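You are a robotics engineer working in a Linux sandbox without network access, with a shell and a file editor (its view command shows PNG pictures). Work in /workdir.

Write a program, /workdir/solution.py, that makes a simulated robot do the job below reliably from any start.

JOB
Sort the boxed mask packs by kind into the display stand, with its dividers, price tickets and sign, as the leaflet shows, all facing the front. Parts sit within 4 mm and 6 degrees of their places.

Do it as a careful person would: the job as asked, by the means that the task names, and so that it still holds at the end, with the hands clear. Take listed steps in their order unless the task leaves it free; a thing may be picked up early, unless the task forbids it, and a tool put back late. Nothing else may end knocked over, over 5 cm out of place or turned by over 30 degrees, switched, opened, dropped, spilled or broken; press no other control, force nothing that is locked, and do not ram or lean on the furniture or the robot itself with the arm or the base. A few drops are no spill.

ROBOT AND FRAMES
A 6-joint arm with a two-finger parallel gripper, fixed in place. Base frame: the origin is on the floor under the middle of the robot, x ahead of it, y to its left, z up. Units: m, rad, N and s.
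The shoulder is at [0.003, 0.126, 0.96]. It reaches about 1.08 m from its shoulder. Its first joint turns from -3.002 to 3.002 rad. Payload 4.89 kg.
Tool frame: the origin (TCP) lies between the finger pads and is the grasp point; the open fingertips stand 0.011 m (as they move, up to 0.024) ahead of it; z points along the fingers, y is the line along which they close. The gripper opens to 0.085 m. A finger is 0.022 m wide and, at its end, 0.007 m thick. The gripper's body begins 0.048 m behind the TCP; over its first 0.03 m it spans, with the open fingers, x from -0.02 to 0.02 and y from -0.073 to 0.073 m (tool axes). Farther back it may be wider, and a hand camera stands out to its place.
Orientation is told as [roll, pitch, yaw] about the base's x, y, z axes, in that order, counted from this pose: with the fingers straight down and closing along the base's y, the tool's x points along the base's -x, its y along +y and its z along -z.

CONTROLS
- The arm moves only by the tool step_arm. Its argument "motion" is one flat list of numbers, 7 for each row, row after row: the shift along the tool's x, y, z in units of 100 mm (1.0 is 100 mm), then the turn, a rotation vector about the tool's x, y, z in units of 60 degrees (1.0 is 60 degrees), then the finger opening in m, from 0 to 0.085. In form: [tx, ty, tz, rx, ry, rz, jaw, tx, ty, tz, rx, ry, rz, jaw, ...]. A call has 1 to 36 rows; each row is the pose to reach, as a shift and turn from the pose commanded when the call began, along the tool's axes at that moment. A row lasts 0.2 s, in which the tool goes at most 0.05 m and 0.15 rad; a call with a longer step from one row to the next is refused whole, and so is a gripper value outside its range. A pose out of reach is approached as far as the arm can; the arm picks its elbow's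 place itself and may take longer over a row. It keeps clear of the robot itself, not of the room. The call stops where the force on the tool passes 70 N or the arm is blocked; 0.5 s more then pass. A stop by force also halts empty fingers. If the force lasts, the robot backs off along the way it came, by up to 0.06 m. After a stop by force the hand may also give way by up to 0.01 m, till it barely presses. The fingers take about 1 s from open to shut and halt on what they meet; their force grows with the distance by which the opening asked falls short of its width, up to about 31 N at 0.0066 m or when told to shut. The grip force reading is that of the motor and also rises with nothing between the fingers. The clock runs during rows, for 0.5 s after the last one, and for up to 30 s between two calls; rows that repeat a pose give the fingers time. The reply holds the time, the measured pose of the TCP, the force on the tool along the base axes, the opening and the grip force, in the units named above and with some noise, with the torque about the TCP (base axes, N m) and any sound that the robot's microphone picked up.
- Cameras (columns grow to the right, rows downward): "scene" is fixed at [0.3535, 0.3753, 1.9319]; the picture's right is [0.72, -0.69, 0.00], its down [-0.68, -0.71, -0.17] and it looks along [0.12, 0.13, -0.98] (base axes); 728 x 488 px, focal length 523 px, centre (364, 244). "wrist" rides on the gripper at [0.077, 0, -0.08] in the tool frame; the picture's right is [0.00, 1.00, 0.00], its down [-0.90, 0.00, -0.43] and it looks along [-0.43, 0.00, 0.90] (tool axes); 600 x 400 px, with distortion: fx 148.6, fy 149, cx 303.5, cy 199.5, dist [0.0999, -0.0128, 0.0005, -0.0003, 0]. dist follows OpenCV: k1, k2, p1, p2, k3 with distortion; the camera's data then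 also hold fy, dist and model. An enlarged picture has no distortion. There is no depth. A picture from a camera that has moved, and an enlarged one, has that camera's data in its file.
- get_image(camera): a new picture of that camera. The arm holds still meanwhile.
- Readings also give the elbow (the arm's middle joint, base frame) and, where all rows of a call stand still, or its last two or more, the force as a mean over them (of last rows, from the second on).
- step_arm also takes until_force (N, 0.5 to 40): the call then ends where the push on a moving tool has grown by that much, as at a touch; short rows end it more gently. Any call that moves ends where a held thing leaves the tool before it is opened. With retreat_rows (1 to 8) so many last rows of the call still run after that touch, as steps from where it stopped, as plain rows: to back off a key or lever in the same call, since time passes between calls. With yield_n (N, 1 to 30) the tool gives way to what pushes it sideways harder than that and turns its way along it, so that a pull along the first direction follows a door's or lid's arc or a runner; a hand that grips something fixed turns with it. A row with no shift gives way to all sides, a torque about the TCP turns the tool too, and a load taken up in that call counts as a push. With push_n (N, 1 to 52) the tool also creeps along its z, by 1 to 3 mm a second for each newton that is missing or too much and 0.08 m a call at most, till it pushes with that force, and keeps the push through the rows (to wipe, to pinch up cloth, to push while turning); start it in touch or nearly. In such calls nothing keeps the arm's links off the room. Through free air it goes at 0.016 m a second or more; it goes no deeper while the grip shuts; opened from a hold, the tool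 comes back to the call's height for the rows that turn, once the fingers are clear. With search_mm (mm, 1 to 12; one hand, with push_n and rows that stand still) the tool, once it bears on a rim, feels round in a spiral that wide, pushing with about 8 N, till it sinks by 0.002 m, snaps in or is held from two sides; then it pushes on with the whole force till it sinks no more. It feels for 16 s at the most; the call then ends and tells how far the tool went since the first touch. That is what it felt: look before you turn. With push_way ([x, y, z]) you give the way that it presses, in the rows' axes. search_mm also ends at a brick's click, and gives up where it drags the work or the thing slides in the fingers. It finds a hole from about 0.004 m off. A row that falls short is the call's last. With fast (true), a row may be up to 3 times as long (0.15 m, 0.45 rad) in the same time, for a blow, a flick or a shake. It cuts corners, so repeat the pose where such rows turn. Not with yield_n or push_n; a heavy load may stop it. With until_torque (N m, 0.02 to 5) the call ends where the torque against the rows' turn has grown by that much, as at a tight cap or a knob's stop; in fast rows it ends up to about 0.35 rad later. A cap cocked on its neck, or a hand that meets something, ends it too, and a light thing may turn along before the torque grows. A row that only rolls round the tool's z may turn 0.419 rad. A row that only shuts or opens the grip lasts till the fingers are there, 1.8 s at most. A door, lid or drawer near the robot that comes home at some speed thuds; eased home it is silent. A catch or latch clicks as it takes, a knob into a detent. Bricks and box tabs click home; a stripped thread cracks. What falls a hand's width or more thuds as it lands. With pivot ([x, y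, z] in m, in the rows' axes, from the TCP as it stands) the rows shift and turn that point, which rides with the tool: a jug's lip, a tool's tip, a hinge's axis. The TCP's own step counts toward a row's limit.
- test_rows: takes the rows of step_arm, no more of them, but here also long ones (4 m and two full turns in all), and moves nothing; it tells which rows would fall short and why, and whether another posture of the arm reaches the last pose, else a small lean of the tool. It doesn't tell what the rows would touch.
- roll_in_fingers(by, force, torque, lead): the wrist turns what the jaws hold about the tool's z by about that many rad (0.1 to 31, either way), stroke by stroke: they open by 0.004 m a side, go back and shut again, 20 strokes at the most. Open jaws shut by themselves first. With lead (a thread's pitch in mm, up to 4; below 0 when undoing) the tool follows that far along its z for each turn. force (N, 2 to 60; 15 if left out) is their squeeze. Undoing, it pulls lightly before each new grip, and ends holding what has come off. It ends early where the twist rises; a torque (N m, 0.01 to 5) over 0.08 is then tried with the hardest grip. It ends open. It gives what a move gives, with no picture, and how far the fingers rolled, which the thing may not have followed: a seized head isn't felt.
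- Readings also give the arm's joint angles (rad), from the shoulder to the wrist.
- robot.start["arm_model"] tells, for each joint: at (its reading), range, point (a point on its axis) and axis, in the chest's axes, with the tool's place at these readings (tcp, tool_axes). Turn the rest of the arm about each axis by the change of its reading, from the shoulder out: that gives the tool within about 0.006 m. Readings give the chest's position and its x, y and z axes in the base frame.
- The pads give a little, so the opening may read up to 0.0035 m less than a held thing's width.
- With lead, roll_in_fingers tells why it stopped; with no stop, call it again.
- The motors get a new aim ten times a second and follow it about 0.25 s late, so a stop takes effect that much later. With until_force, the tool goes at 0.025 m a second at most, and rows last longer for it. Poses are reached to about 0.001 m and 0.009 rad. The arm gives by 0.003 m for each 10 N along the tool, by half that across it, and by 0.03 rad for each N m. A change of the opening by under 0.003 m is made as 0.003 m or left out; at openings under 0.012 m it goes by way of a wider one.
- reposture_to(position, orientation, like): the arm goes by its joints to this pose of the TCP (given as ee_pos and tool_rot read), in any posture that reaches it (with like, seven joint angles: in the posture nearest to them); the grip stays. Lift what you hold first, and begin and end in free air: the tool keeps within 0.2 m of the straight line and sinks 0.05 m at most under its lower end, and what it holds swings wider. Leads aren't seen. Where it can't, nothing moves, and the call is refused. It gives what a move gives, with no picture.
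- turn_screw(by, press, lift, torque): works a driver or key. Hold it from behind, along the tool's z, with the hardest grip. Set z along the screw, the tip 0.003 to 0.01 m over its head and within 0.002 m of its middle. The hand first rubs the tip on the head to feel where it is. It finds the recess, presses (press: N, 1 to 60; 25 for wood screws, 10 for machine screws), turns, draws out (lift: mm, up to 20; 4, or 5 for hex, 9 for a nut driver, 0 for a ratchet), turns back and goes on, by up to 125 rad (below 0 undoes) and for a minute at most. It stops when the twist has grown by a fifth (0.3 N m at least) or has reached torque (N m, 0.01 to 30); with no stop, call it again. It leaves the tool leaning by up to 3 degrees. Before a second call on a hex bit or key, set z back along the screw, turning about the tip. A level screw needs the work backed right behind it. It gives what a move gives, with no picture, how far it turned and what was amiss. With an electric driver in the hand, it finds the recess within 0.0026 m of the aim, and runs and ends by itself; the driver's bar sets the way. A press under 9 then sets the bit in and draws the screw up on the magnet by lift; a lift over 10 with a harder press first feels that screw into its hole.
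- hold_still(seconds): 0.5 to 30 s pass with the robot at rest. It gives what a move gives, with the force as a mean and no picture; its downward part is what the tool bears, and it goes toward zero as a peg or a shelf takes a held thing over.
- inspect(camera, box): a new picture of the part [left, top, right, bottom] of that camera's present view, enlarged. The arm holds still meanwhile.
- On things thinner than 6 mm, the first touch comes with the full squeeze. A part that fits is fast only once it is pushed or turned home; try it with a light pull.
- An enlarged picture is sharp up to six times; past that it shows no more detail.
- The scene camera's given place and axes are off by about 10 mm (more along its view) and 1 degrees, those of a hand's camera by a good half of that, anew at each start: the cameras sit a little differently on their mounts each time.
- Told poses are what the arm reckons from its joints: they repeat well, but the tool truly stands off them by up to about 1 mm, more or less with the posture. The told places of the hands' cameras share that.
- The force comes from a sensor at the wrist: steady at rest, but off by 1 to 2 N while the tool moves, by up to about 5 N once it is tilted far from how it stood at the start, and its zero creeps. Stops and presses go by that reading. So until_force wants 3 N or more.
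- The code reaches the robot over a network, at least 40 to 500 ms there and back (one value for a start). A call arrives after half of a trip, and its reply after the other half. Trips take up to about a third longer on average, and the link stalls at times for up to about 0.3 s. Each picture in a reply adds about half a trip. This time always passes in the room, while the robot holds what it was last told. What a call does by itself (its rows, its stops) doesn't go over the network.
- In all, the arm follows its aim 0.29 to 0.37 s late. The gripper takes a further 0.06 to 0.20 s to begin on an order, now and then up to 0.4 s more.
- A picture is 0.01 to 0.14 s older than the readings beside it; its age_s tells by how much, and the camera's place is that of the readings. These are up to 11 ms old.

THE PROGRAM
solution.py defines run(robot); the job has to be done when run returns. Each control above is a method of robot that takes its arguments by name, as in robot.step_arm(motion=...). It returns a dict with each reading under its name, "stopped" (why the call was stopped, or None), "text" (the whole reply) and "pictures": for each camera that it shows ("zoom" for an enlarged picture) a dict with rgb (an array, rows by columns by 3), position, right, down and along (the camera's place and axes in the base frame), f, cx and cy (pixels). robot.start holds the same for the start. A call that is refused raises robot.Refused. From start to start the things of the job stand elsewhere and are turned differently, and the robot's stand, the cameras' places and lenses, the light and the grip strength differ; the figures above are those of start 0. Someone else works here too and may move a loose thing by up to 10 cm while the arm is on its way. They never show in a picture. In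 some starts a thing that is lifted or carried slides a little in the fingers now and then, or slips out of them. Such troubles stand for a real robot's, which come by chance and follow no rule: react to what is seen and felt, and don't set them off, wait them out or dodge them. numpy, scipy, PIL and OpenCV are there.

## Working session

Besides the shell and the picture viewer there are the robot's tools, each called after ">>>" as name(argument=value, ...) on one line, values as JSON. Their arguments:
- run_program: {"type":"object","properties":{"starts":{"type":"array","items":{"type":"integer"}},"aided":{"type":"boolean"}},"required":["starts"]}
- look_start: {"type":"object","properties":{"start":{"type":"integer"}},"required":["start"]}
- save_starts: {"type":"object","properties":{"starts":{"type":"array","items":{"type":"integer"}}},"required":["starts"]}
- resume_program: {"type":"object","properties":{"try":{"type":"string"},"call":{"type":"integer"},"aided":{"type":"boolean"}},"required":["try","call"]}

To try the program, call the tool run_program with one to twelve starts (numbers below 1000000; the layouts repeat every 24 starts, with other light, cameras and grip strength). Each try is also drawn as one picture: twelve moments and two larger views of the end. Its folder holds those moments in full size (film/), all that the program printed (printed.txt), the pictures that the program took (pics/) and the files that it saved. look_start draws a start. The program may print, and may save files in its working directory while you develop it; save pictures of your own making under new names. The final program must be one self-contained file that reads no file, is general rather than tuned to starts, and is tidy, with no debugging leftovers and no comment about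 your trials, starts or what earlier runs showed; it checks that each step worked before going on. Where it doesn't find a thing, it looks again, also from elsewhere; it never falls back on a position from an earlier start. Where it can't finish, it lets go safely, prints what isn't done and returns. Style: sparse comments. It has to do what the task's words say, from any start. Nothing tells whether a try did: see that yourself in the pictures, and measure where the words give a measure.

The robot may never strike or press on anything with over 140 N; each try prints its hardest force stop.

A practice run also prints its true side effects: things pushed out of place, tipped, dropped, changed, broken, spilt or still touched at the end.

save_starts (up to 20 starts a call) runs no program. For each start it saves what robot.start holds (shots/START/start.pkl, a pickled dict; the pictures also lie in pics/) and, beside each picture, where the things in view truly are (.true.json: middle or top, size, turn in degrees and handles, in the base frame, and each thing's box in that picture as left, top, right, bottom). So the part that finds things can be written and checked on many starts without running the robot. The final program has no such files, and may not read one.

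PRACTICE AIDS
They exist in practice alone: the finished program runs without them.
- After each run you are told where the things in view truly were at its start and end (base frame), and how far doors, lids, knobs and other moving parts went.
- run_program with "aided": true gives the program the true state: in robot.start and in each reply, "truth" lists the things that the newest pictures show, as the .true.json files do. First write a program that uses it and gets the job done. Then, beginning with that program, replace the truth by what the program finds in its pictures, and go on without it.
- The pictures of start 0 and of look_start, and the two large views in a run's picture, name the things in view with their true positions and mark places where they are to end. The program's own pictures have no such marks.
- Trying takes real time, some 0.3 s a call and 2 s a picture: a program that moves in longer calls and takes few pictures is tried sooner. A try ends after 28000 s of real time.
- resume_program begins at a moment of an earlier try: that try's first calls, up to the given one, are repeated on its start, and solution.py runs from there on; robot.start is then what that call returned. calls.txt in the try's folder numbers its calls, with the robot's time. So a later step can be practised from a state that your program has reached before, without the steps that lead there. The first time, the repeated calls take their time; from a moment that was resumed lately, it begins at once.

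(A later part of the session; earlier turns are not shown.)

```bash
cd /workdir && ls && ls dev && wc -l dev/p*.py dev/dbg.py && cat dev/build.sh
```

```text
__pycache__
dev
pics
runs
shots
solution.py
start0
tmp
build.sh
dbg.py
fitmodel.py
geo.py
layouts.pkl
odd.py
ov.py
p1_geo.py
p2_see.py
p3_arm.py
p4_job.py
q.npy
t_face.py
t_hold.py
t_paint.py
t_plan.py
t_prof.py
t_scene.py
t_why.py
x_grip.py
  226 dev/p1_geo.py
  338 dev/p2_see.py
  143 dev/p3_arm.py
  298 dev/p4_job.py
   80 dev/dbg.py
 1085 total
#!/bin/bash
cd /workdir; cat dev/p1_geo.py dev/p2_see.py dev/p3_arm.py dev/p4_job.py > solution.py
for x in "$@"; do [ "$x" = debug ] && x=dev/dbg.py; cat $x >> solution.py; done
python -m py_compile solution.py && wc -l solution.py
```

```bash
cd /workdir && cat dev/p1_geo.py dev/p2_see.py
```

```text
"""Fills the mask display stand in the order of its leaflet."""
import functools
import itertools

import cv2
import numpy as np
from scipy.ndimage import gaussian_filter1d, maximum_filter1d, median_filter
from scipy.optimize import least_squares
from scipy.spatial.transform import Rotation

MM = 0.001
DEG = np.pi / 180
TABLE = 0.74
KINDS = ("cloth", "kids", "pale", "pink")
LANE = 102.1
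POCKETS = ((-35, 8), (3, 30), (41, 52))

inv = np.linalg.inv
norm = np.linalg.norm


# Geometry

def pose(shift=(0, 0, 0), turn=(0, 0, 0)):
    T = np.eye(4)
    T[:3, :3] = Rotation.from_rotvec(turn).as_matrix()
    T[:3, 3] = shift
    return T


def spot(x=0, y=0, z=0, yaw=0):
    """A pose from millimetres and a turn about z."""
    return pose(np.array([x, y, z]) * MM, (0, 0, yaw))


def twist(T):
    return np.r_[T[:3, 3], Rotation.from_matrix(T[:3, :3]).as_rotvec()]


def apply(T, points):
    return np.asarray(points) @ T[:3, :3].T + T[:3, 3]


def raised(T, height):
    return pose((0, 0, height)) @ T


def yaw_of(T):
    return np.arctan2(-T[0, 1], T[1, 1])


def level(T, height=TABLE):
    return pose((T[0, 3], T[1, 3], height), (0, 0, yaw_of(T)))


def rect(x0, x1, y0, y1, z):
    return [(x0, y0, z), (x1, y0, z), (x1, y1, z), (x0, y1, z)]


class Shape:
    """Convex solids and the edges that show on them; given in mm, kept in m."""

    def __init__(self):
        self.solids, self.faces, self.edges = [], [], []

    def outline(self, ring):
        ring = np.array(ring) * MM
        self.edges += list(zip(ring, np.roll(ring, -1, 0)))
        return self

    def loft(self, *rings):
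        for ring in rings:
            self.outline(ring)
        rings = np.array(rings, float) * MM
        faces = [rings[0], rings[-1]]
        for a, b in zip(rings, rings[1:]):
            faces += [np.array([a[i - 1], a[i], b[i], b[i - 1]]) for i in range(len(a))]
            self.edges += list(zip(a, b))
        planes = []
        for face in faces:
            n = np.cross(face, np.roll(face, -1, 0)).sum(0)
            n *= np.sign(n @ (face.mean(0) - rings.mean((0, 1)))) / norm(n)
            planes.append([*n, -n @ face.mean(0)])
        self.solids.append(np.array(planes))
        self.faces += faces
        return self

    def box(self, x0, x1, y0, y1, z0, z1):
        return self.loft(rect(x0, x1, y0, y1, z0), rect(x0, x1, y0, y1, z1))

    def along_x(self, x0, x1, profile):
        return self.loft(*[[(x, y, z) for y, z in profile] for x in (x0, x1)])

    def along_y(self, y0, y1, profile):
        return self.loft(*[[(x, y, z) for x, z in profile] for y in (y0, y1)])

    def corners(self):
        return np.unique(np.concatenate(self.faces), axis=0)

    def edge_points(self):
        """Points every few mm along the edges, with the edges' directions."""
        points, directions = [], []
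        for a, b in self.edges:
            count = max(1, int(norm(b - a) / (4 * MM)))
            points += [a + (b - a) * (i + 0.5) / count for i in range(count)]
            directions += [(b - a) / norm(b - a)] * count
        return np.array(points), np.array(directions)

    def face_points(self):
        rng, points = np.random.default_rng(0), []
        for face in self.faces:
            for b, c in zip(face[1:], face[2:]):
                area = np.cross(b - face[0], c - face[0]) * (1, 1, 3)
                count = rng.poisson(norm(area) / (12 * MM) ** 2)
                points.append(rng.dirichlet((1, 1, 1), count) @ [face[0], b, c])
        return np.concatenate(points)

    def points(self):
        return np.r_[self.edge_points[0], self.face_points]

    def hides(self, eye, points):
        out = np.zeros(len(points), bool)
        for planes in self.solids:
            a = planes[:, :3] @ eye + planes[:, 3] + 0.3 * MM
            b = points @ planes[:, :3].T + planes[:, 3] + 0.3 * MM
            t = a / np.where(a == b, 1e-12, a - b)
            enter = np.where(a > 0, np.where(b < 0, t, 2.0), 0.0).max(1)
            leave = np.where((a <= 0) & (b > 0), t, 1.0).min(1)
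            out |= enter < leave
        return out

    def gap(self, points):
        """Least distance of the points from the solids, below zero inside."""
        return min((points @ s[:, :3].T + s[:, 3]).max(1).min(initial=1.0) for s in self.solids)


def stand_shape():
    s = Shape().box(-206.5, 206.5, -90.7, 90.7, 0, 8)
    for side in (-1, 1):
        s.along_x(side * 202.8, side * 206.5, [(-54, 8), (60, 8), (60, 100), (-54, 52)])
    s.along_x(-202.8, 202.8, [(-54, 8), (-45.5, 8), (-45.5, 39), (-47.4, 42), (-54, 42)])
    s.along_x(-202.8, 202.8, [(60, 8), (51.5, 8), (51.5, 83), (53.4, 86), (60, 86)])
    for lane in range(4):
        x0 = max((lane - 2) * LANE + 2.1, -202.8)
        x1 = min((lane - 1) * LANE - 2.1, 202.8)
        for y, floor in POCKETS[:2]:
            s.loft(rect(x0, x1, y + 10.5, y + 27.5, floor), rect(x0, x1, y + 10.5, y + 27.5, floor + 45),
                   rect(x0 + 2, x1 - 2, y + 12.4, y + 25.6, floor + 48.2))
            s.box(x0, x1, y + 27.5, y + 48.5, 8, floor + 22)
        x = (lane - 1.5) * LANE
        s.outline(rect(x - 30.2, x + 30.2, -84.1, -77.9, 21))
    s.box(-200.3, 200.3, -89, -73, 8, 21)
    return s.box(-24, 24, 74, 90, 8, 190).outline(rect(-16.3, 16.3, 77.3, 86.7, 190))


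def rack_shape():
    s = Shape().box(-180.6, 180.6, -50.4, 50.4, 0, 2)
    s.box(-175, 175, -46.8, -29.2, 2, 16.8).box(-175, 175, -8.8, 8.8, 2, 24.8)
    for x in (-135, -45, 45, 135):
        s.outline(rect(x - 30.7, x + 30.7, -41.4, -34.6, 16.8))
    for x in (-120, 0, 120):
        s.outline(rect(x - 50.2, x + 50.2, -3.5, 3.5, 24.8))
    return s.box(-40, 40, 29.3, 46.7, 2, 33.3)


def tray_shape():
    s = Shape().box(-55, 55, -130, 130, 0, 42)
    for y in np.arange(-2.5, 3) * 43:
        s.outline(rect(-51, 51, y - 12.2, y + 12.2, 42))
    return s


@functools.lru_cache(None)
def finger_shape(opening_mm):
    s, half = Shape(), opening_mm / 2
    tip = fingertip(opening_mm * MM) / MM
    for side in (-1, 1):
        def ring(width, inner, outer, z):
            return rect(-width, width, side * inner, side * outer, z)
        s.loft(ring(11, half, half + 7, tip), ring(11, half, half + 13, tip - 37))
        s.loft(ring(14, half + 1, half + 13, tip - 37), ring(14, half + 1, half + 30, tip - 49))
        s.loft(ring(20, half + 2, half + 30, tip - 49), ring(20, 5, 70, -62))
    return s.box(-20, 20, -73, 73, -78, -62).box(-20, 20, -42, 42, -62, -48)


def fingertip(opening):
    """How far the fingertips stand ahead of the TCP."""
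    return np.sqrt(0.0575 ** 2 - (opening / 2 - 0.0055) ** 2) - 0.033


STAND, RACK, TRAY = stand_shape(), rack_shape(), tray_shape()
PACK = Shape().box(-46.8, 46.8, -8.8, 8.8, 0, 135)
DIVIDER = Shape().along_y(-1.5, 1.5, [(-47.4, 0), (47.4, 0), (47.4, 108.3), (40, 113), (-47.4, 70)])
TICKET = Shape().box(-27.8, 27.8, -1.4, 1.4, 0, 43.8)
SIGN = Shape().box(-100, 100, -1.9, 1.9, 25.8, 84.8).box(-13, 13, -1.9, 1.9, 0, 25.8)
PALM = Shape().box(-38, 38, -70, 70, -95, -78).box(-42, 42, -45, 45, -190, -95)
PALM.box(38, 102, -22, 22, -118, -68)


class Thing:
    """A shape whose pose is kept relative to whatever carries it. Its front is its -y side."""

    def __init__(self, name, shape, paint, parent=None, local=np.eye(4)):
        self.name, self.shape, self.paint = name, shape, paint
        self.parent, self.local = parent, local

    @property
    def T(self):
        return self.local if self.parent is None else self.parent.T @ self.local

    @T.setter
    def T(self, T):
        self.local = T if self.parent is None else inv(self.parent.T) @ T

    @property
    def corners(self):
        return apply(self.T, self.shape.corners)

    def move_to(self, parent):
        T = self.T
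        self.parent = parent
        self.T = T


# Seeing

# Log colour against the table's: brightness, red over green, blue over green.
PAINTS = {
    "table": (0, 0, 0), "stand": (-0.85, -0.11, 0.19), "rack": (-0.35, -0.02, 0.03),
    "wood": (-0.55, 0.27, -0.3), "divider": (-0.4, 0.08, -0.7), "sign": (-0.45, -0.3, 0.35),
    "cloth": (-0.88, 0.01, 0.03), "kids": (-0.35, -0.62, -0.18), "pale": (0.15, 0, 0.04),
    "pink": (-0.05, 0.55, 0.35),
}


def log_colour(rgb):
    r, g, b = np.moveaxis(np.log(np.asarray(rgb, np.float32) + 8), -1, 0)
    return np.stack([(r + g + b) / 3, r - g, b - g], -1)


def camera_pose(picture):
    axes = np.stack([picture["right"], picture["down"], picture["along"]], 1)
    return pose(picture["position"], Rotation.from_matrix(axes).as_rotvec())


class View:
    """An undistorted picture, with the things that may hide something in it."""

    def __init__(self, picture, things, mount=np.eye(4)):
        self.rgb, self.things = picture["rgb"], things
        self.f, self.centre = picture["f"], np.array([picture["cx"], picture["cy"]]) - 0.5
        self.size = np.array(self.rgb.shape[1::-1])
        self.told = camera_pose(picture)
        self.T = self.told @ mount
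        self.smooth = cv2.GaussianBlur(np.sqrt(self.rgb.astype(np.float32) + 4), (0, 0), 0.7)

    def project(self, points, T=np.eye(4)):
        p = apply(inv(self.T) @ T, points)
        return self.f * p[..., :2] / np.maximum(p[..., 2:], 1e-3) + self.centre

    def unhidden(self, points, things=None):
        free = np.ones(len(points), bool)
        for thing in self.things if things is None else things:
            back = inv(thing.T)
            free[free] = ~thing.shape.hides(apply(back, self.T[:3, 3]), apply(back, points[free]))
        return free

    def shows(self, points, things=None):
        uv = self.project(points)
        seen = ((uv > 5) & (uv < self.size - 6)).all(1)
        seen[seen] = self.unhidden(points[seen], things)
        return seen

    def sample(self, image, uv):
        flat = uv.reshape(len(uv), -1, 2).astype(np.float32)
        values = cv2.remap(image, flat, None, cv2.INTER_LINEAR, borderMode=cv2.BORDER_REPLICATE)
        return values.reshape(uv.shape[:-1] + image.shape[2:])

    def blind(self):
        """The picture's border and what the gripper and its load cover."""
        mask = np.pad(np.zeros(self.size[::-1] - 2, np.uint8), 1, constant_values=1)
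        for thing in self.things:
            for face in thing.shape.faces if (thing.parent or thing).name == "hand" else ():
                cv2.fillConvexPoly(mask, np.clip(self.project(face, thing.T), -5000, 5000).astype(np.int32), 1)
        return mask > 0

    def colours(self):
        colours = log_colour(cv2.GaussianBlur(self.rgb, (0, 0), 1))
        colours[self.blind] = np.median(colours[~self.blind], 0)
        return colours

    def edge_peaks(self, uv, normals, reach):
        """Offsets along the normals, and the strength of the edge that lies at each."""
        offsets = np.arange(-np.ceil(reach) - 1, np.ceil(reach) + 1.1, 0.5)
        across = offsets[:, None, None] * normals[:, None, None]
        along = np.arange(-3, 4, 1.5)[:, None] * (normals[:, ::-1] * (1, -1))[:, None, None]
        strip = self.sample(self.smooth, uv[:, None, None] + across + along).mean(2)
        slope = norm(strip[:, 2:] - strip[:, :-2], axis=2)
        a, b, c = slope[:, :-2], slope[:, 1:-1], slope[:, 2:]
        peak = (b >= a) & (b > c) & (b > 0.2)
        exact = offsets[2:-2] + np.where(peak, 0.25 * (a - c) / np.minimum(a - 2 * b + c, -1e-6), 0)
        return exact, np.where(peak, b / (b + 0.5), 0)

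    def nearest_edges(self, uv, normals, reach):
        offsets, strength = self.edge_peaks(uv, normals, reach)
        merit = strength * np.exp(-2 * (offsets / reach) ** 2)
        rows, best = np.arange(len(uv)), merit.argmax(1)
        return offsets[rows, best], strength[rows, best]


def paint_cost(colours, paint):
    """How unlike the paint the colours are, from 0 to 1."""
    spread = 0.08 + 0.3 * norm(PAINTS[paint][1:])
    off = (colours - np.float32(PAINTS[paint])) / np.float32((0.25 if paint == "table" else 0.35, spread, spread))
    off = np.einsum("...i,...i", off, off)
    return off / (off + 2)


def paint_patches(view, group, count):
    """Points that show on the table beside a holder, on it and on its parts, in its frame."""
    rng, holder = np.random.default_rng(0), group[0]
    low, high = holder.shape.corners.min(0), holder.shape.corners.max(0)
    rim = np.c_[rng.uniform(low[:2] - 0.02, high[:2] + 0.02, (1500, 2)), np.zeros(1500)]
    rim = rim[((rim < low - 0.004) | (rim > high + 0.004))[:, :2].any(1)]
    patches = [("table", apply(holder.T, rim))]
    for thing in group:
        points = apply(thing.T, thing.shape.face_points)
        patches.append((thing.paint, points[points[:, 2] > TABLE + MM]))
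    patches = [(paint, points[view.unhidden(points, group)]) for paint, points in patches]
    total = sum(len(points) ** 0.7 for _, points in patches)
    return [(paint, apply(inv(holder.T), rng.permutation(points)[:1 + int(count * len(points) ** 0.7 / total)]))
            for paint, points in patches if len(points)]


def colour_misfit(view, patches, places, yaw):
    total = 0
    for paint, points in patches:
        uv = view.project(places[:, None] + apply(spot(yaw=yaw), points))
        u, v = np.moveaxis(np.clip(uv + 0.5, 0, view.size - 1).astype(int), -1, 0)
        colours, blind = view.colours[v, u], view.blind[v, u]
        if paint == "table":
            table = np.median(colours, 1, keepdims=True)
        off_table = paint_cost(colours - table, "table")
        costs = [off_table if paint == "table" else (paint_cost(colours - table, option) + 1 - off_table) / 2
                 for option in (KINDS if paint == "any" else [paint])]
        total += np.min([np.where(blind, 0.5, cost).sum(1) for cost in costs], 0)
    return total / sum(len(points) for _, points in patches)


def sweep_colours(view, group, radius, swing):
    """Shifts and turns a holder to where the picture's colours suit it best; gives the misfit."""
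    holder = group[0]
    for step, turn, count in ((0.012, 6 * DEG, 160), (0.005, 2 * DEG, 500), (0.0015, 0.7 * DEG, 800)):
        patches = paint_patches(view, group, count)
        steps = np.arange(-round(radius / step), round(radius / step) + 1) * step
        places = holder.T[:3, 3] + [(x, y, 0) for x in steps for y in steps if np.hypot(x, y) < radius + step]
        found = []
        for yaw in yaw_of(holder.T) + np.arange(-round(swing / turn), round(swing / turn) + 1) * turn:
            misfit = colour_misfit(view, patches, places, yaw)
            found.append((misfit.min(), yaw, *places[misfit.argmin()]))
        misfit, yaw, *place = min(found)
        holder.T = pose(place, (0, 0, yaw))
        radius, swing = 4 * step, 2 * turn
    return misfit


def wood_spots(view, centre):
    """The two places on the table round which most wood shows."""
    steps = np.arange(-0.7, 0.7, 0.004)
    grid = np.stack(np.meshgrid(centre[0] + steps, centre[1] + steps, [TABLE + 0.03]), -1)[:, :, 0]
    colours = view.sample(view.colours, view.project(grid))
    colours -= np.median(colours[100:-100, 100:-100], (0, 1))
    wood = (np.abs(colours[..., 1] - 0.3) < 0.11) & (np.abs(colours[..., 2] + 0.33) < 0.14)
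    density = cv2.GaussianBlur(wood.astype(np.float32), (0, 0), 16)
    for _ in range(2):
        best = grid.reshape(-1, 3)[density.argmax()]
        density[norm(grid - best, axis=2) < 0.25] = 0
        yield best - (0, 0, 0.03)


def edge_probes(view, group, frame):
    """The group's edge points that show, in the given frame, and their normals in the picture."""
    points = np.concatenate([apply(t.T, t.shape.edge_points[0]) for t in group])
    directions = np.concatenate([t.shape.edge_points[1] @ t.T[:3, :3].T for t in group])
    seen = view.shows(points)
    points, directions = points[seen], directions[seen]
    run = view.project(points + MM * directions) - view.project(points)
    length = norm(run, axis=1)
    keep = length > 0.2 * np.median(length) if len(length) else []
    return apply(inv(frame), points[keep]), (run[:, ::-1] * (1, -1) / length[:, None])[keep]


def edge_rates(view, frame, points, normals):
    """Pixels across each edge for a unit of each of the frame's six motions."""
    uv = view.project(points, frame)
    moved = [view.project(points, frame @ pose(d[:3], d[3:])) for d in 1e-5 * np.eye(6)]
    return uv, np.stack([((m - uv) * normals).sum(1) * 1e5 for m in moved], 1)


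def best_step(view, uv, normals, rates, sweep):
    """The motion on a grid that lays the most probes on edges."""
    share = (rates ** 2 / (rates ** 2).sum(0).clip(1e-9))[:, sweep > 0].sum(1)
    rows = np.random.default_rng(0).choice(len(uv), 300, p=share / share.sum())
    uv, normals, rates = uv[rows], normals[rows], rates[rows]
    counts = np.ceil(sweep * np.percentile(np.abs(rates), 90, axis=0) / 1.5)
    coarse = max(1, (np.prod(2 * counts + 1) / 1e5) ** (1 / (sweep > 0).sum()))
    counts = np.ceil(counts / coarse).astype(int)
    grid = np.array(list(itertools.product(*[np.arange(-n, n + 1) * s / max(n, 1) for n, s in zip(counts, sweep)])))
    reach = min(np.ceil((np.abs(rates) @ sweep).max()) + 2, 120)
    response = gaussian_filter1d(view.edge_peaks(uv, normals, reach)[1], 2.2 * coarse, axis=1)
    middle, rows = response.shape[1] // 2, np.arange(len(uv))
    score = np.concatenate([
        response[rows, np.clip(2 * part @ rates.T + middle + 0.5, 0, 2 * middle).astype(int)].sum(1)
        for part in np.array_split(grid, len(grid) // 5000 + 1)])
    return grid[(score * (1 - 0.02 * ((grid / sweep.clip(1e-9)) ** 2).sum(1))).argmax()]


def align(view, group, sweep, slack, pivot=np.eye(4)):
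    """Moves group[0] so that the group's edges lie on the picture's; gives the share that do.

    sweep (how far to search) and slack (how far to trust the old pose) are in mm and degrees,
    along and about the axes of the pivot, a frame given in the thing's own.
    """
    units = np.repeat((MM, DEG), 3)
    sweep, slack = units * sweep, units * slack
    thing, start = group[0], group[0].T @ pivot
    points, normals = edge_probes(view, group, start)
    if len(points) < 12:
        return 0.0
    uv, rates = edge_rates(view, start, points, normals)
    step = best_step(view, uv, normals, rates, sweep)
    thing.T = start @ pose(step[:3], step[3:]) @ inv(pivot)
    points, normals = edge_probes(view, group, thing.T @ pivot)
    if len(points) < 12:
        return 0.0
    free = slack > 0
    for reach in (4, 3, 2.5, 2, 2):
        uv, rates = edge_rates(view, start @ pose(step[:3], step[3:]), points, normals)
        offsets, strength = view.nearest_edges(uv, normals, reach)
        weighted = rates[:, free].T * strength / (1 + (3 * offsets / reach) ** 2)
        prior = slack[free] ** -2
        step[free] += np.linalg.solve(weighted @ rates[:, free] + np.diag(prior),
                                      weighted @ offsets - prior * step[free])
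    thing.T = start @ pose(step[:3], step[3:]) @ inv(pivot)
    weights = rates[:, sweep > 0] ** 2
    return float((((strength > 0) & (np.abs(offsets) < 1.5)) @ weights / weights.sum(0).clip(1e-9)).min())


def near_corners(view, part):
    """The upper and lower corner of a held part's narrow side on the camera's side, where they show."""
    eye, corners = apply(inv(part.T), view.T[:3, 3]), part.shape.corners
    side = np.sign(eye[0] - inv(part.local)[0, 3])
    end = corners[side * corners[:, 0] > corners[:, 0].max() - MM] * (1, 0, 1)
    top, foot = end[end[:, 2].argmax()], end[end[:, 2].argmin()]
    return np.array([top, foot] if side * (eye[0] - top[0]) > 0.014 else [top])


def sight_angles(view, part, points, local=None):
    """Angles from the tool's axis, in the plane between the fingers, of the lines of sight to a held part's points."""
    ray = apply(part.local if local is None else local, points) - apply(inv(part.parent.T), view.T[:3, 3])
    return np.arctan2(ray[:, 0], ray[:, 2])


def corner_steps(view, part, corners):
    """Sight angles of the first steps in colour along the plain narrow side, going outward from the fingers."""
    outward = np.sign(corners[0, 0]) * np.array([1, 0, 0])
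    path = np.array([corners[0] - 0.015 * outward, *corners, corners[-1] + 0.04 * outward])
    path = np.concatenate([np.linspace(a, b, 50) for a, b in zip(path, path[1:])])
    known = sight_angles(view, part, path)
    angles = np.arange(known[0], known[-1], 1 / view.f)
    middle = np.stack([np.interp(angles, known, column) for column in path.T], 1)
    across = np.linspace(-0.6, 0.6, 31)[:, None] * (0, part.shape.corners[:, 1].max(), 0)
    strip = view.sample(view.rgb.astype(np.float32), view.project(middle[:, None] + across, part.T)).mean(1)
    slope = gaussian_filter1d(strip, 1.5, axis=0, order=1)
    slope = norm(slope - median_filter(slope, (21, 1)), axis=1)
    peaks = (slope == maximum_filter1d(slope, 11)) & (slope > max(5 * np.median(slope), 1.2))
    top = angles[peaks & (slope > 3)][:1]
    found = np.r_[top, angles[peaks & (angles > top.min(initial=9) + 0.03)], 9, 9]
    return found[:len(corners)]


def fit_corners(view, part, corners, angles):
    """Slides and turns a held part between the fingers until its corners lie at these sight angles."""
    seen, local = angles < 9, part.local

    def moved(q):
        return pose((q[0], 0, q[1]), (0, q[2], 0)) @ local

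    def errors(q):
        return np.r_[(sight_angles(view, part, corners, moved(q)) - angles)[seen] / 0.003, q / (2 * MM, 8 * MM, 5 * DEG)]

    part.local = moved(least_squares(errors, np.zeros(3), x_scale=0.01).x)


def sighting(view, group):
    """Where the edges of a holder, already aligned, lie in a picture."""
    points, normals = edge_probes(view, group, group[0].T)
    uv = view.project(points, group[0].T)
    offsets, strength = view.nearest_edges(uv, normals, 2)
    found = strength > 0.3
    return view, group[0], points[found], normals[found], (uv + offsets[:, None] * normals)[found]


def calibrate(sightings):
    """The camera's error on its mount that, with the holders on the table, explains the sightings."""
    holders = list(dict.fromkeys(holder for _, holder, *_ in sightings))
    starts = [holder.T for holder in holders]

    def errors(q):
        for holder, start, (x, y, yaw) in zip(holders, starts, q[6:].reshape(-1, 3)):
            holder.T = start @ pose((x, y, 0), (0, 0, yaw))
        out = []
        for view, holder, points, normals, uv in sightings:
            view.T = view.told @ pose(q[:3], q[3:6])
            out.append(((view.project(points, holder.T) - uv) * normals).sum(1))
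        return out

    q = least_squares(lambda q: np.concatenate([*errors(q), q[:6] / 0.004]), np.zeros(6 + 3 * len(holders)),
                      loss="soft_l1", f_scale=0.7, x_scale=MM).x
    return pose(q[:3], q[3:6]), [np.median(np.abs(error)) for error in errors(q)]


def face_patch(view, part, xs, ys, zs):
    """Colours on a grid of a part's points, given in mm; NaN where they are hidden."""
    grid = np.stack(np.meshgrid(xs, ys, zs), -1).reshape(-1, 3)
    points = apply(part.T, grid * MM)
    colours = view.sample(view.rgb.astype(np.float32), view.project(points))
    colours[~view.shows(points)] = np.nan
    return colours.reshape(len(ys), len(xs), len(zs), 3)


def base_colour(view, part):
    x, y, top = part.shape.corners.max(0) / MM
    xs = np.linspace(-0.8 * x, 0.8 * x, 30)
    ys, zs = (np.linspace(-5, 5, 5), [top]) if part.shape is PACK else ([-y], top - np.arange(2, 30))
    return log_colour(np.nanmedian(face_patch(view, part, xs, ys, zs), (0, 1, 2)))


def title_contrast(view, pack):
    """How much busier the side that faces the camera is at the title's height than in the blank above it."""
    side = np.sign(apply(inv(pack.T), view.T[:3, 3])[1])
    busy = []
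    for top in (130, 120):
        face = face_patch(view, pack, np.arange(-37, 37, 0.5), [side * 8.8], top - np.arange(0, 7.5, 0.5))[0]
        rows = face.reshape(len(face), 3, 5, 3).mean(2)
        detail = gaussian_filter1d(rows, 2, axis=0) - gaussian_filter1d(rows, 10, axis=0)
        busy.append(np.sqrt(np.mean(detail ** 2, (0, 2))))
    return np.nan_to_num(busy[1] / (busy[0].mean() + 0.2)).max()


def name_kinds(parts, colours):
    """Deals the parts out evenly among the kinds."""
    share = len(parts) // len(KINDS)
    left = dict(zip(parts, colours))
    for kind, measure in (("kids", (0, -1, 0)), ("pink", (0, 1, 1)), ("cloth", (-1, 0, 0)), ("pale", (1, 0, 0))):
        for part in sorted(left, key=lambda part: left[part] @ measure)[-share:]:
            part.paint = kind
            del left[part]
```

```bash
cd /workdir && cat dev/p3_arm.py
```

```text
# Moving

DOWN = pose(turn=(0, np.pi, 0))
CAMERA = spot(77, 0, -79.4, 90 * DEG) @ pose(turn=(-0.445, 0, 0))
CLEAR = TABLE + 0.21
SPAN = 0.8145


class Trouble(Exception):
    """A step did not work."""


def turned_about(T, point, turn):
    return pose(point, turn) @ pose(-np.asarray(point)) @ T


class Arm:
    def __init__(self, robot, stand):
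        self.robot, self.stand, start = robot, stand, robot.start
        self.shoulder = np.add(start["chest position"], start["arm_model"]["point"][0])
        self.hand = Thing("hand", finger_shape(85), None)
        self.offset, self.jaw = np.zeros(3), 0.085
        self.note(start)

    def note(self, reply):
        turn = Rotation.from_euler("xyz", reply["tool_rot"]).as_rotvec()
        self.hand.T = pose(self.offset + reply["ee_pos"], turn) @ DOWN
        self.width, self.force = reply["gripper_width"], np.array(reply["contact_force"])
        self.hand.shape = finger_shape(round(self.width / MM))

    def wrist(self, position, axis):
        """The centres of the three wrist joints, from the hand inward."""
        last = position - 0.2417 * axis
        x, y, _ = last - self.shoulder
        bearing = np.arctan2(y, x) - np.arcsin(min(0.127 / np.hypot(x, y), 1))
        side = np.array([-np.sin(bearing), np.cos(bearing), 0])
        link = np.cross(axis, side)
        middle = last - 0.1 * link / norm(link)
        return np.array([last, middle, middle - 0.127 * side])

    def span(self, T):
        return norm(self.wrist(T[:3, 3], T[:3, 2])[2] - self.shoulder)

    def roll(self, T):
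        """The angle of the last joint."""
        last, middle, _ = self.wrist(T[:3, 3], T[:3, 2])
        return np.arctan2((last - middle) @ T[:3, 1], (middle - last) @ T[:3, 0])

    def rolled(self, position, axis, roll):
        last, middle, _ = self.wrist(position, axis)
        link = (last - middle) / 0.1
        x = -np.cos(roll) * link - np.sin(roll) * np.cross(axis, link)
        return pose(position, Rotation.from_matrix(np.stack([x, np.cross(axis, x), axis], 1)).as_rotvec())

    def leaned(self, T, pivot):
        """The pose, leaned about the pivot toward the stand's front as far as the reach needs."""
        for lean in np.arange(0, 0.9, 0.005):
            leaning = turned_about(T, pivot, lean * self.stand.T[:3, 0])
            if self.span(leaning) <= SPAN:
                break
        return leaning

    def lowest(self, T, outline):
        """The lowest point of the hand, the wrist and an outline given in the tool's frame."""
        points = np.r_[apply(T, outline), apply(T, PALM.corners), self.wrist(T[:3, 3], T[:3, 2]) - (0, 0, 0.06)]
        return points[points[:, 2].argmin()]

    def shaft(self, T, outline, top=CLEAR):
        """Poses from this one straight up, until everything is above the top."""
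        foot = apply(T, outline)
        foot = foot[foot[:, 2] < foot[:, 2].min() + 0.01].mean(0)
        poses, height = [T], 0
        while (missing := top - self.lowest(poses[-1], outline)[2]) > 0.1 * MM:
            height += min(missing, 0.025)
            poses.append(self.leaned(raised(T, height), foot + (0, 0, height)))
        return poses

    def flight(self, goal, outline, top=CLEAR):
        """Poses to the goal that keep everything above the top and the last joint in its range."""
        poses = self.shaft(self.hand.T, outline, top)
        a, b = poses[-1], self.shaft(goal, outline, top)[-1]
        rolls = self.roll(a), self.roll(b)
        count = int(max(norm(b[:3, 3] - a[:3, 3]) / 0.04,
                        np.hypot(rolls[1] - rolls[0], norm(b[:3, 2] - a[:3, 2])) / 0.1)) + 1
        for share in np.arange(1, count) / count:
            blend = a + share * (b - a)
            T = self.rolled(blend[:3, 3], blend[:3, 2] / norm(blend[:3, 2]), np.interp(share, (0, 1), rolls))
            poses.append(self.shaft(self.leaned(T, self.lowest(T, outline)), outline, top)[-1])
        return poses[1:] + self.shaft(goal, outline, top)[::-1]

    def clearance(self, T, opening, points):
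        """How near the hand and wrist come to the points."""
        if self.span(T) > SPAN or abs(self.roll(T)) > 2.95:
            return -1.0
        points = points[points[:, 2] > self.lowest(T, finger_shape(opening).corners)[2] - 0.01]
        local = apply(inv(T), points)
        local = local[(np.abs(local[:, :2]) < (0.115, 0.085)).all(1)]
        wrist = min(norm(points - joint, axis=1).min(initial=1) for joint in self.wrist(T[:3, 3], T[:3, 2]))
        return min(finger_shape(opening).gap(local), PALM.gap(local) - 4 * MM, wrist - 0.075)

    def move(self, poses, stride=0.04, **stops):
        """Goes through the poses; tells whether it came to the last."""
        rows, last = [], self.hand.T
        for T in poses:
            step = twist(inv(last) @ T)
            count = int(max(norm(step[:3]) / stride, norm(step[3:]) / 0.13)) + 1
            rows += [last @ pose(*np.split(step * (i + 1) / count, 2)) for i in range(count)]
            last = T
        rows.append(last)
        while rows:
            steps = [twist(inv(self.hand.T) @ T) for T in rows[:36]]
            steps = list(itertools.takewhile(lambda step: norm(step[3:]) < 2.8, steps))
            motion = [[*step[:3] * 10, *step[3:] / (60 * DEG), self.jaw] for step in steps]
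            reply = self.robot.step_arm(motion=np.ravel(motion).tolist(), **stops)
            self.note(reply)
            if reply["stopped"] or norm(self.hand.T[:3, 3] - rows[len(steps) - 1][:3, 3]) > 0.006:
                return False
            rows = rows[len(steps):]
        return True

    def set_jaw(self, opening):
        self.jaw = float(opening)
        self.note(self.robot.step_arm(motion=[0, 0, 0, 0, 0, 0, self.jaw] * 2))

    def picture(self, points):
        """An enlarged picture from the hand's camera that holds these points."""
        lens = self.robot.start["pictures"]["wrist"]
        p = apply(inv(self.hand.T @ CAMERA), points)
        xy = np.clip(p[:, :2] / np.maximum(p[:, 2:], 0.01), (-1.3, -1.1), (1.3, 1.1))
        r2 = (xy ** 2).sum(1, keepdims=True)
        uv = lens["f"] * xy * (1 + lens["dist"][0] * r2 + lens["dist"][1] * r2 ** 2) + (lens["cx"], lens["cy"])
        size = np.array(lens["rgb"].shape[1::-1])
        half = size / 2 * np.clip(1.12 * (np.ptp(uv, axis=0) / size).max(), 1 / 6, 0.8)
        middle = np.clip((uv.min(0) + uv.max(0)) / 2, half, size - half)
        box = np.r_[middle - half, middle + half].round().astype(int).tolist()
        picture = self.robot.inspect(camera="wrist", box=box)["pictures"]["zoom"]
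        # The camera's place, not the joints' reckoning, is what all that is seen is measured from.
        told = camera_pose(picture) @ inv(CAMERA)
        self.offset += told[:3, 3] - self.hand.T[:3, 3]
        self.hand.T = told
        return picture
```

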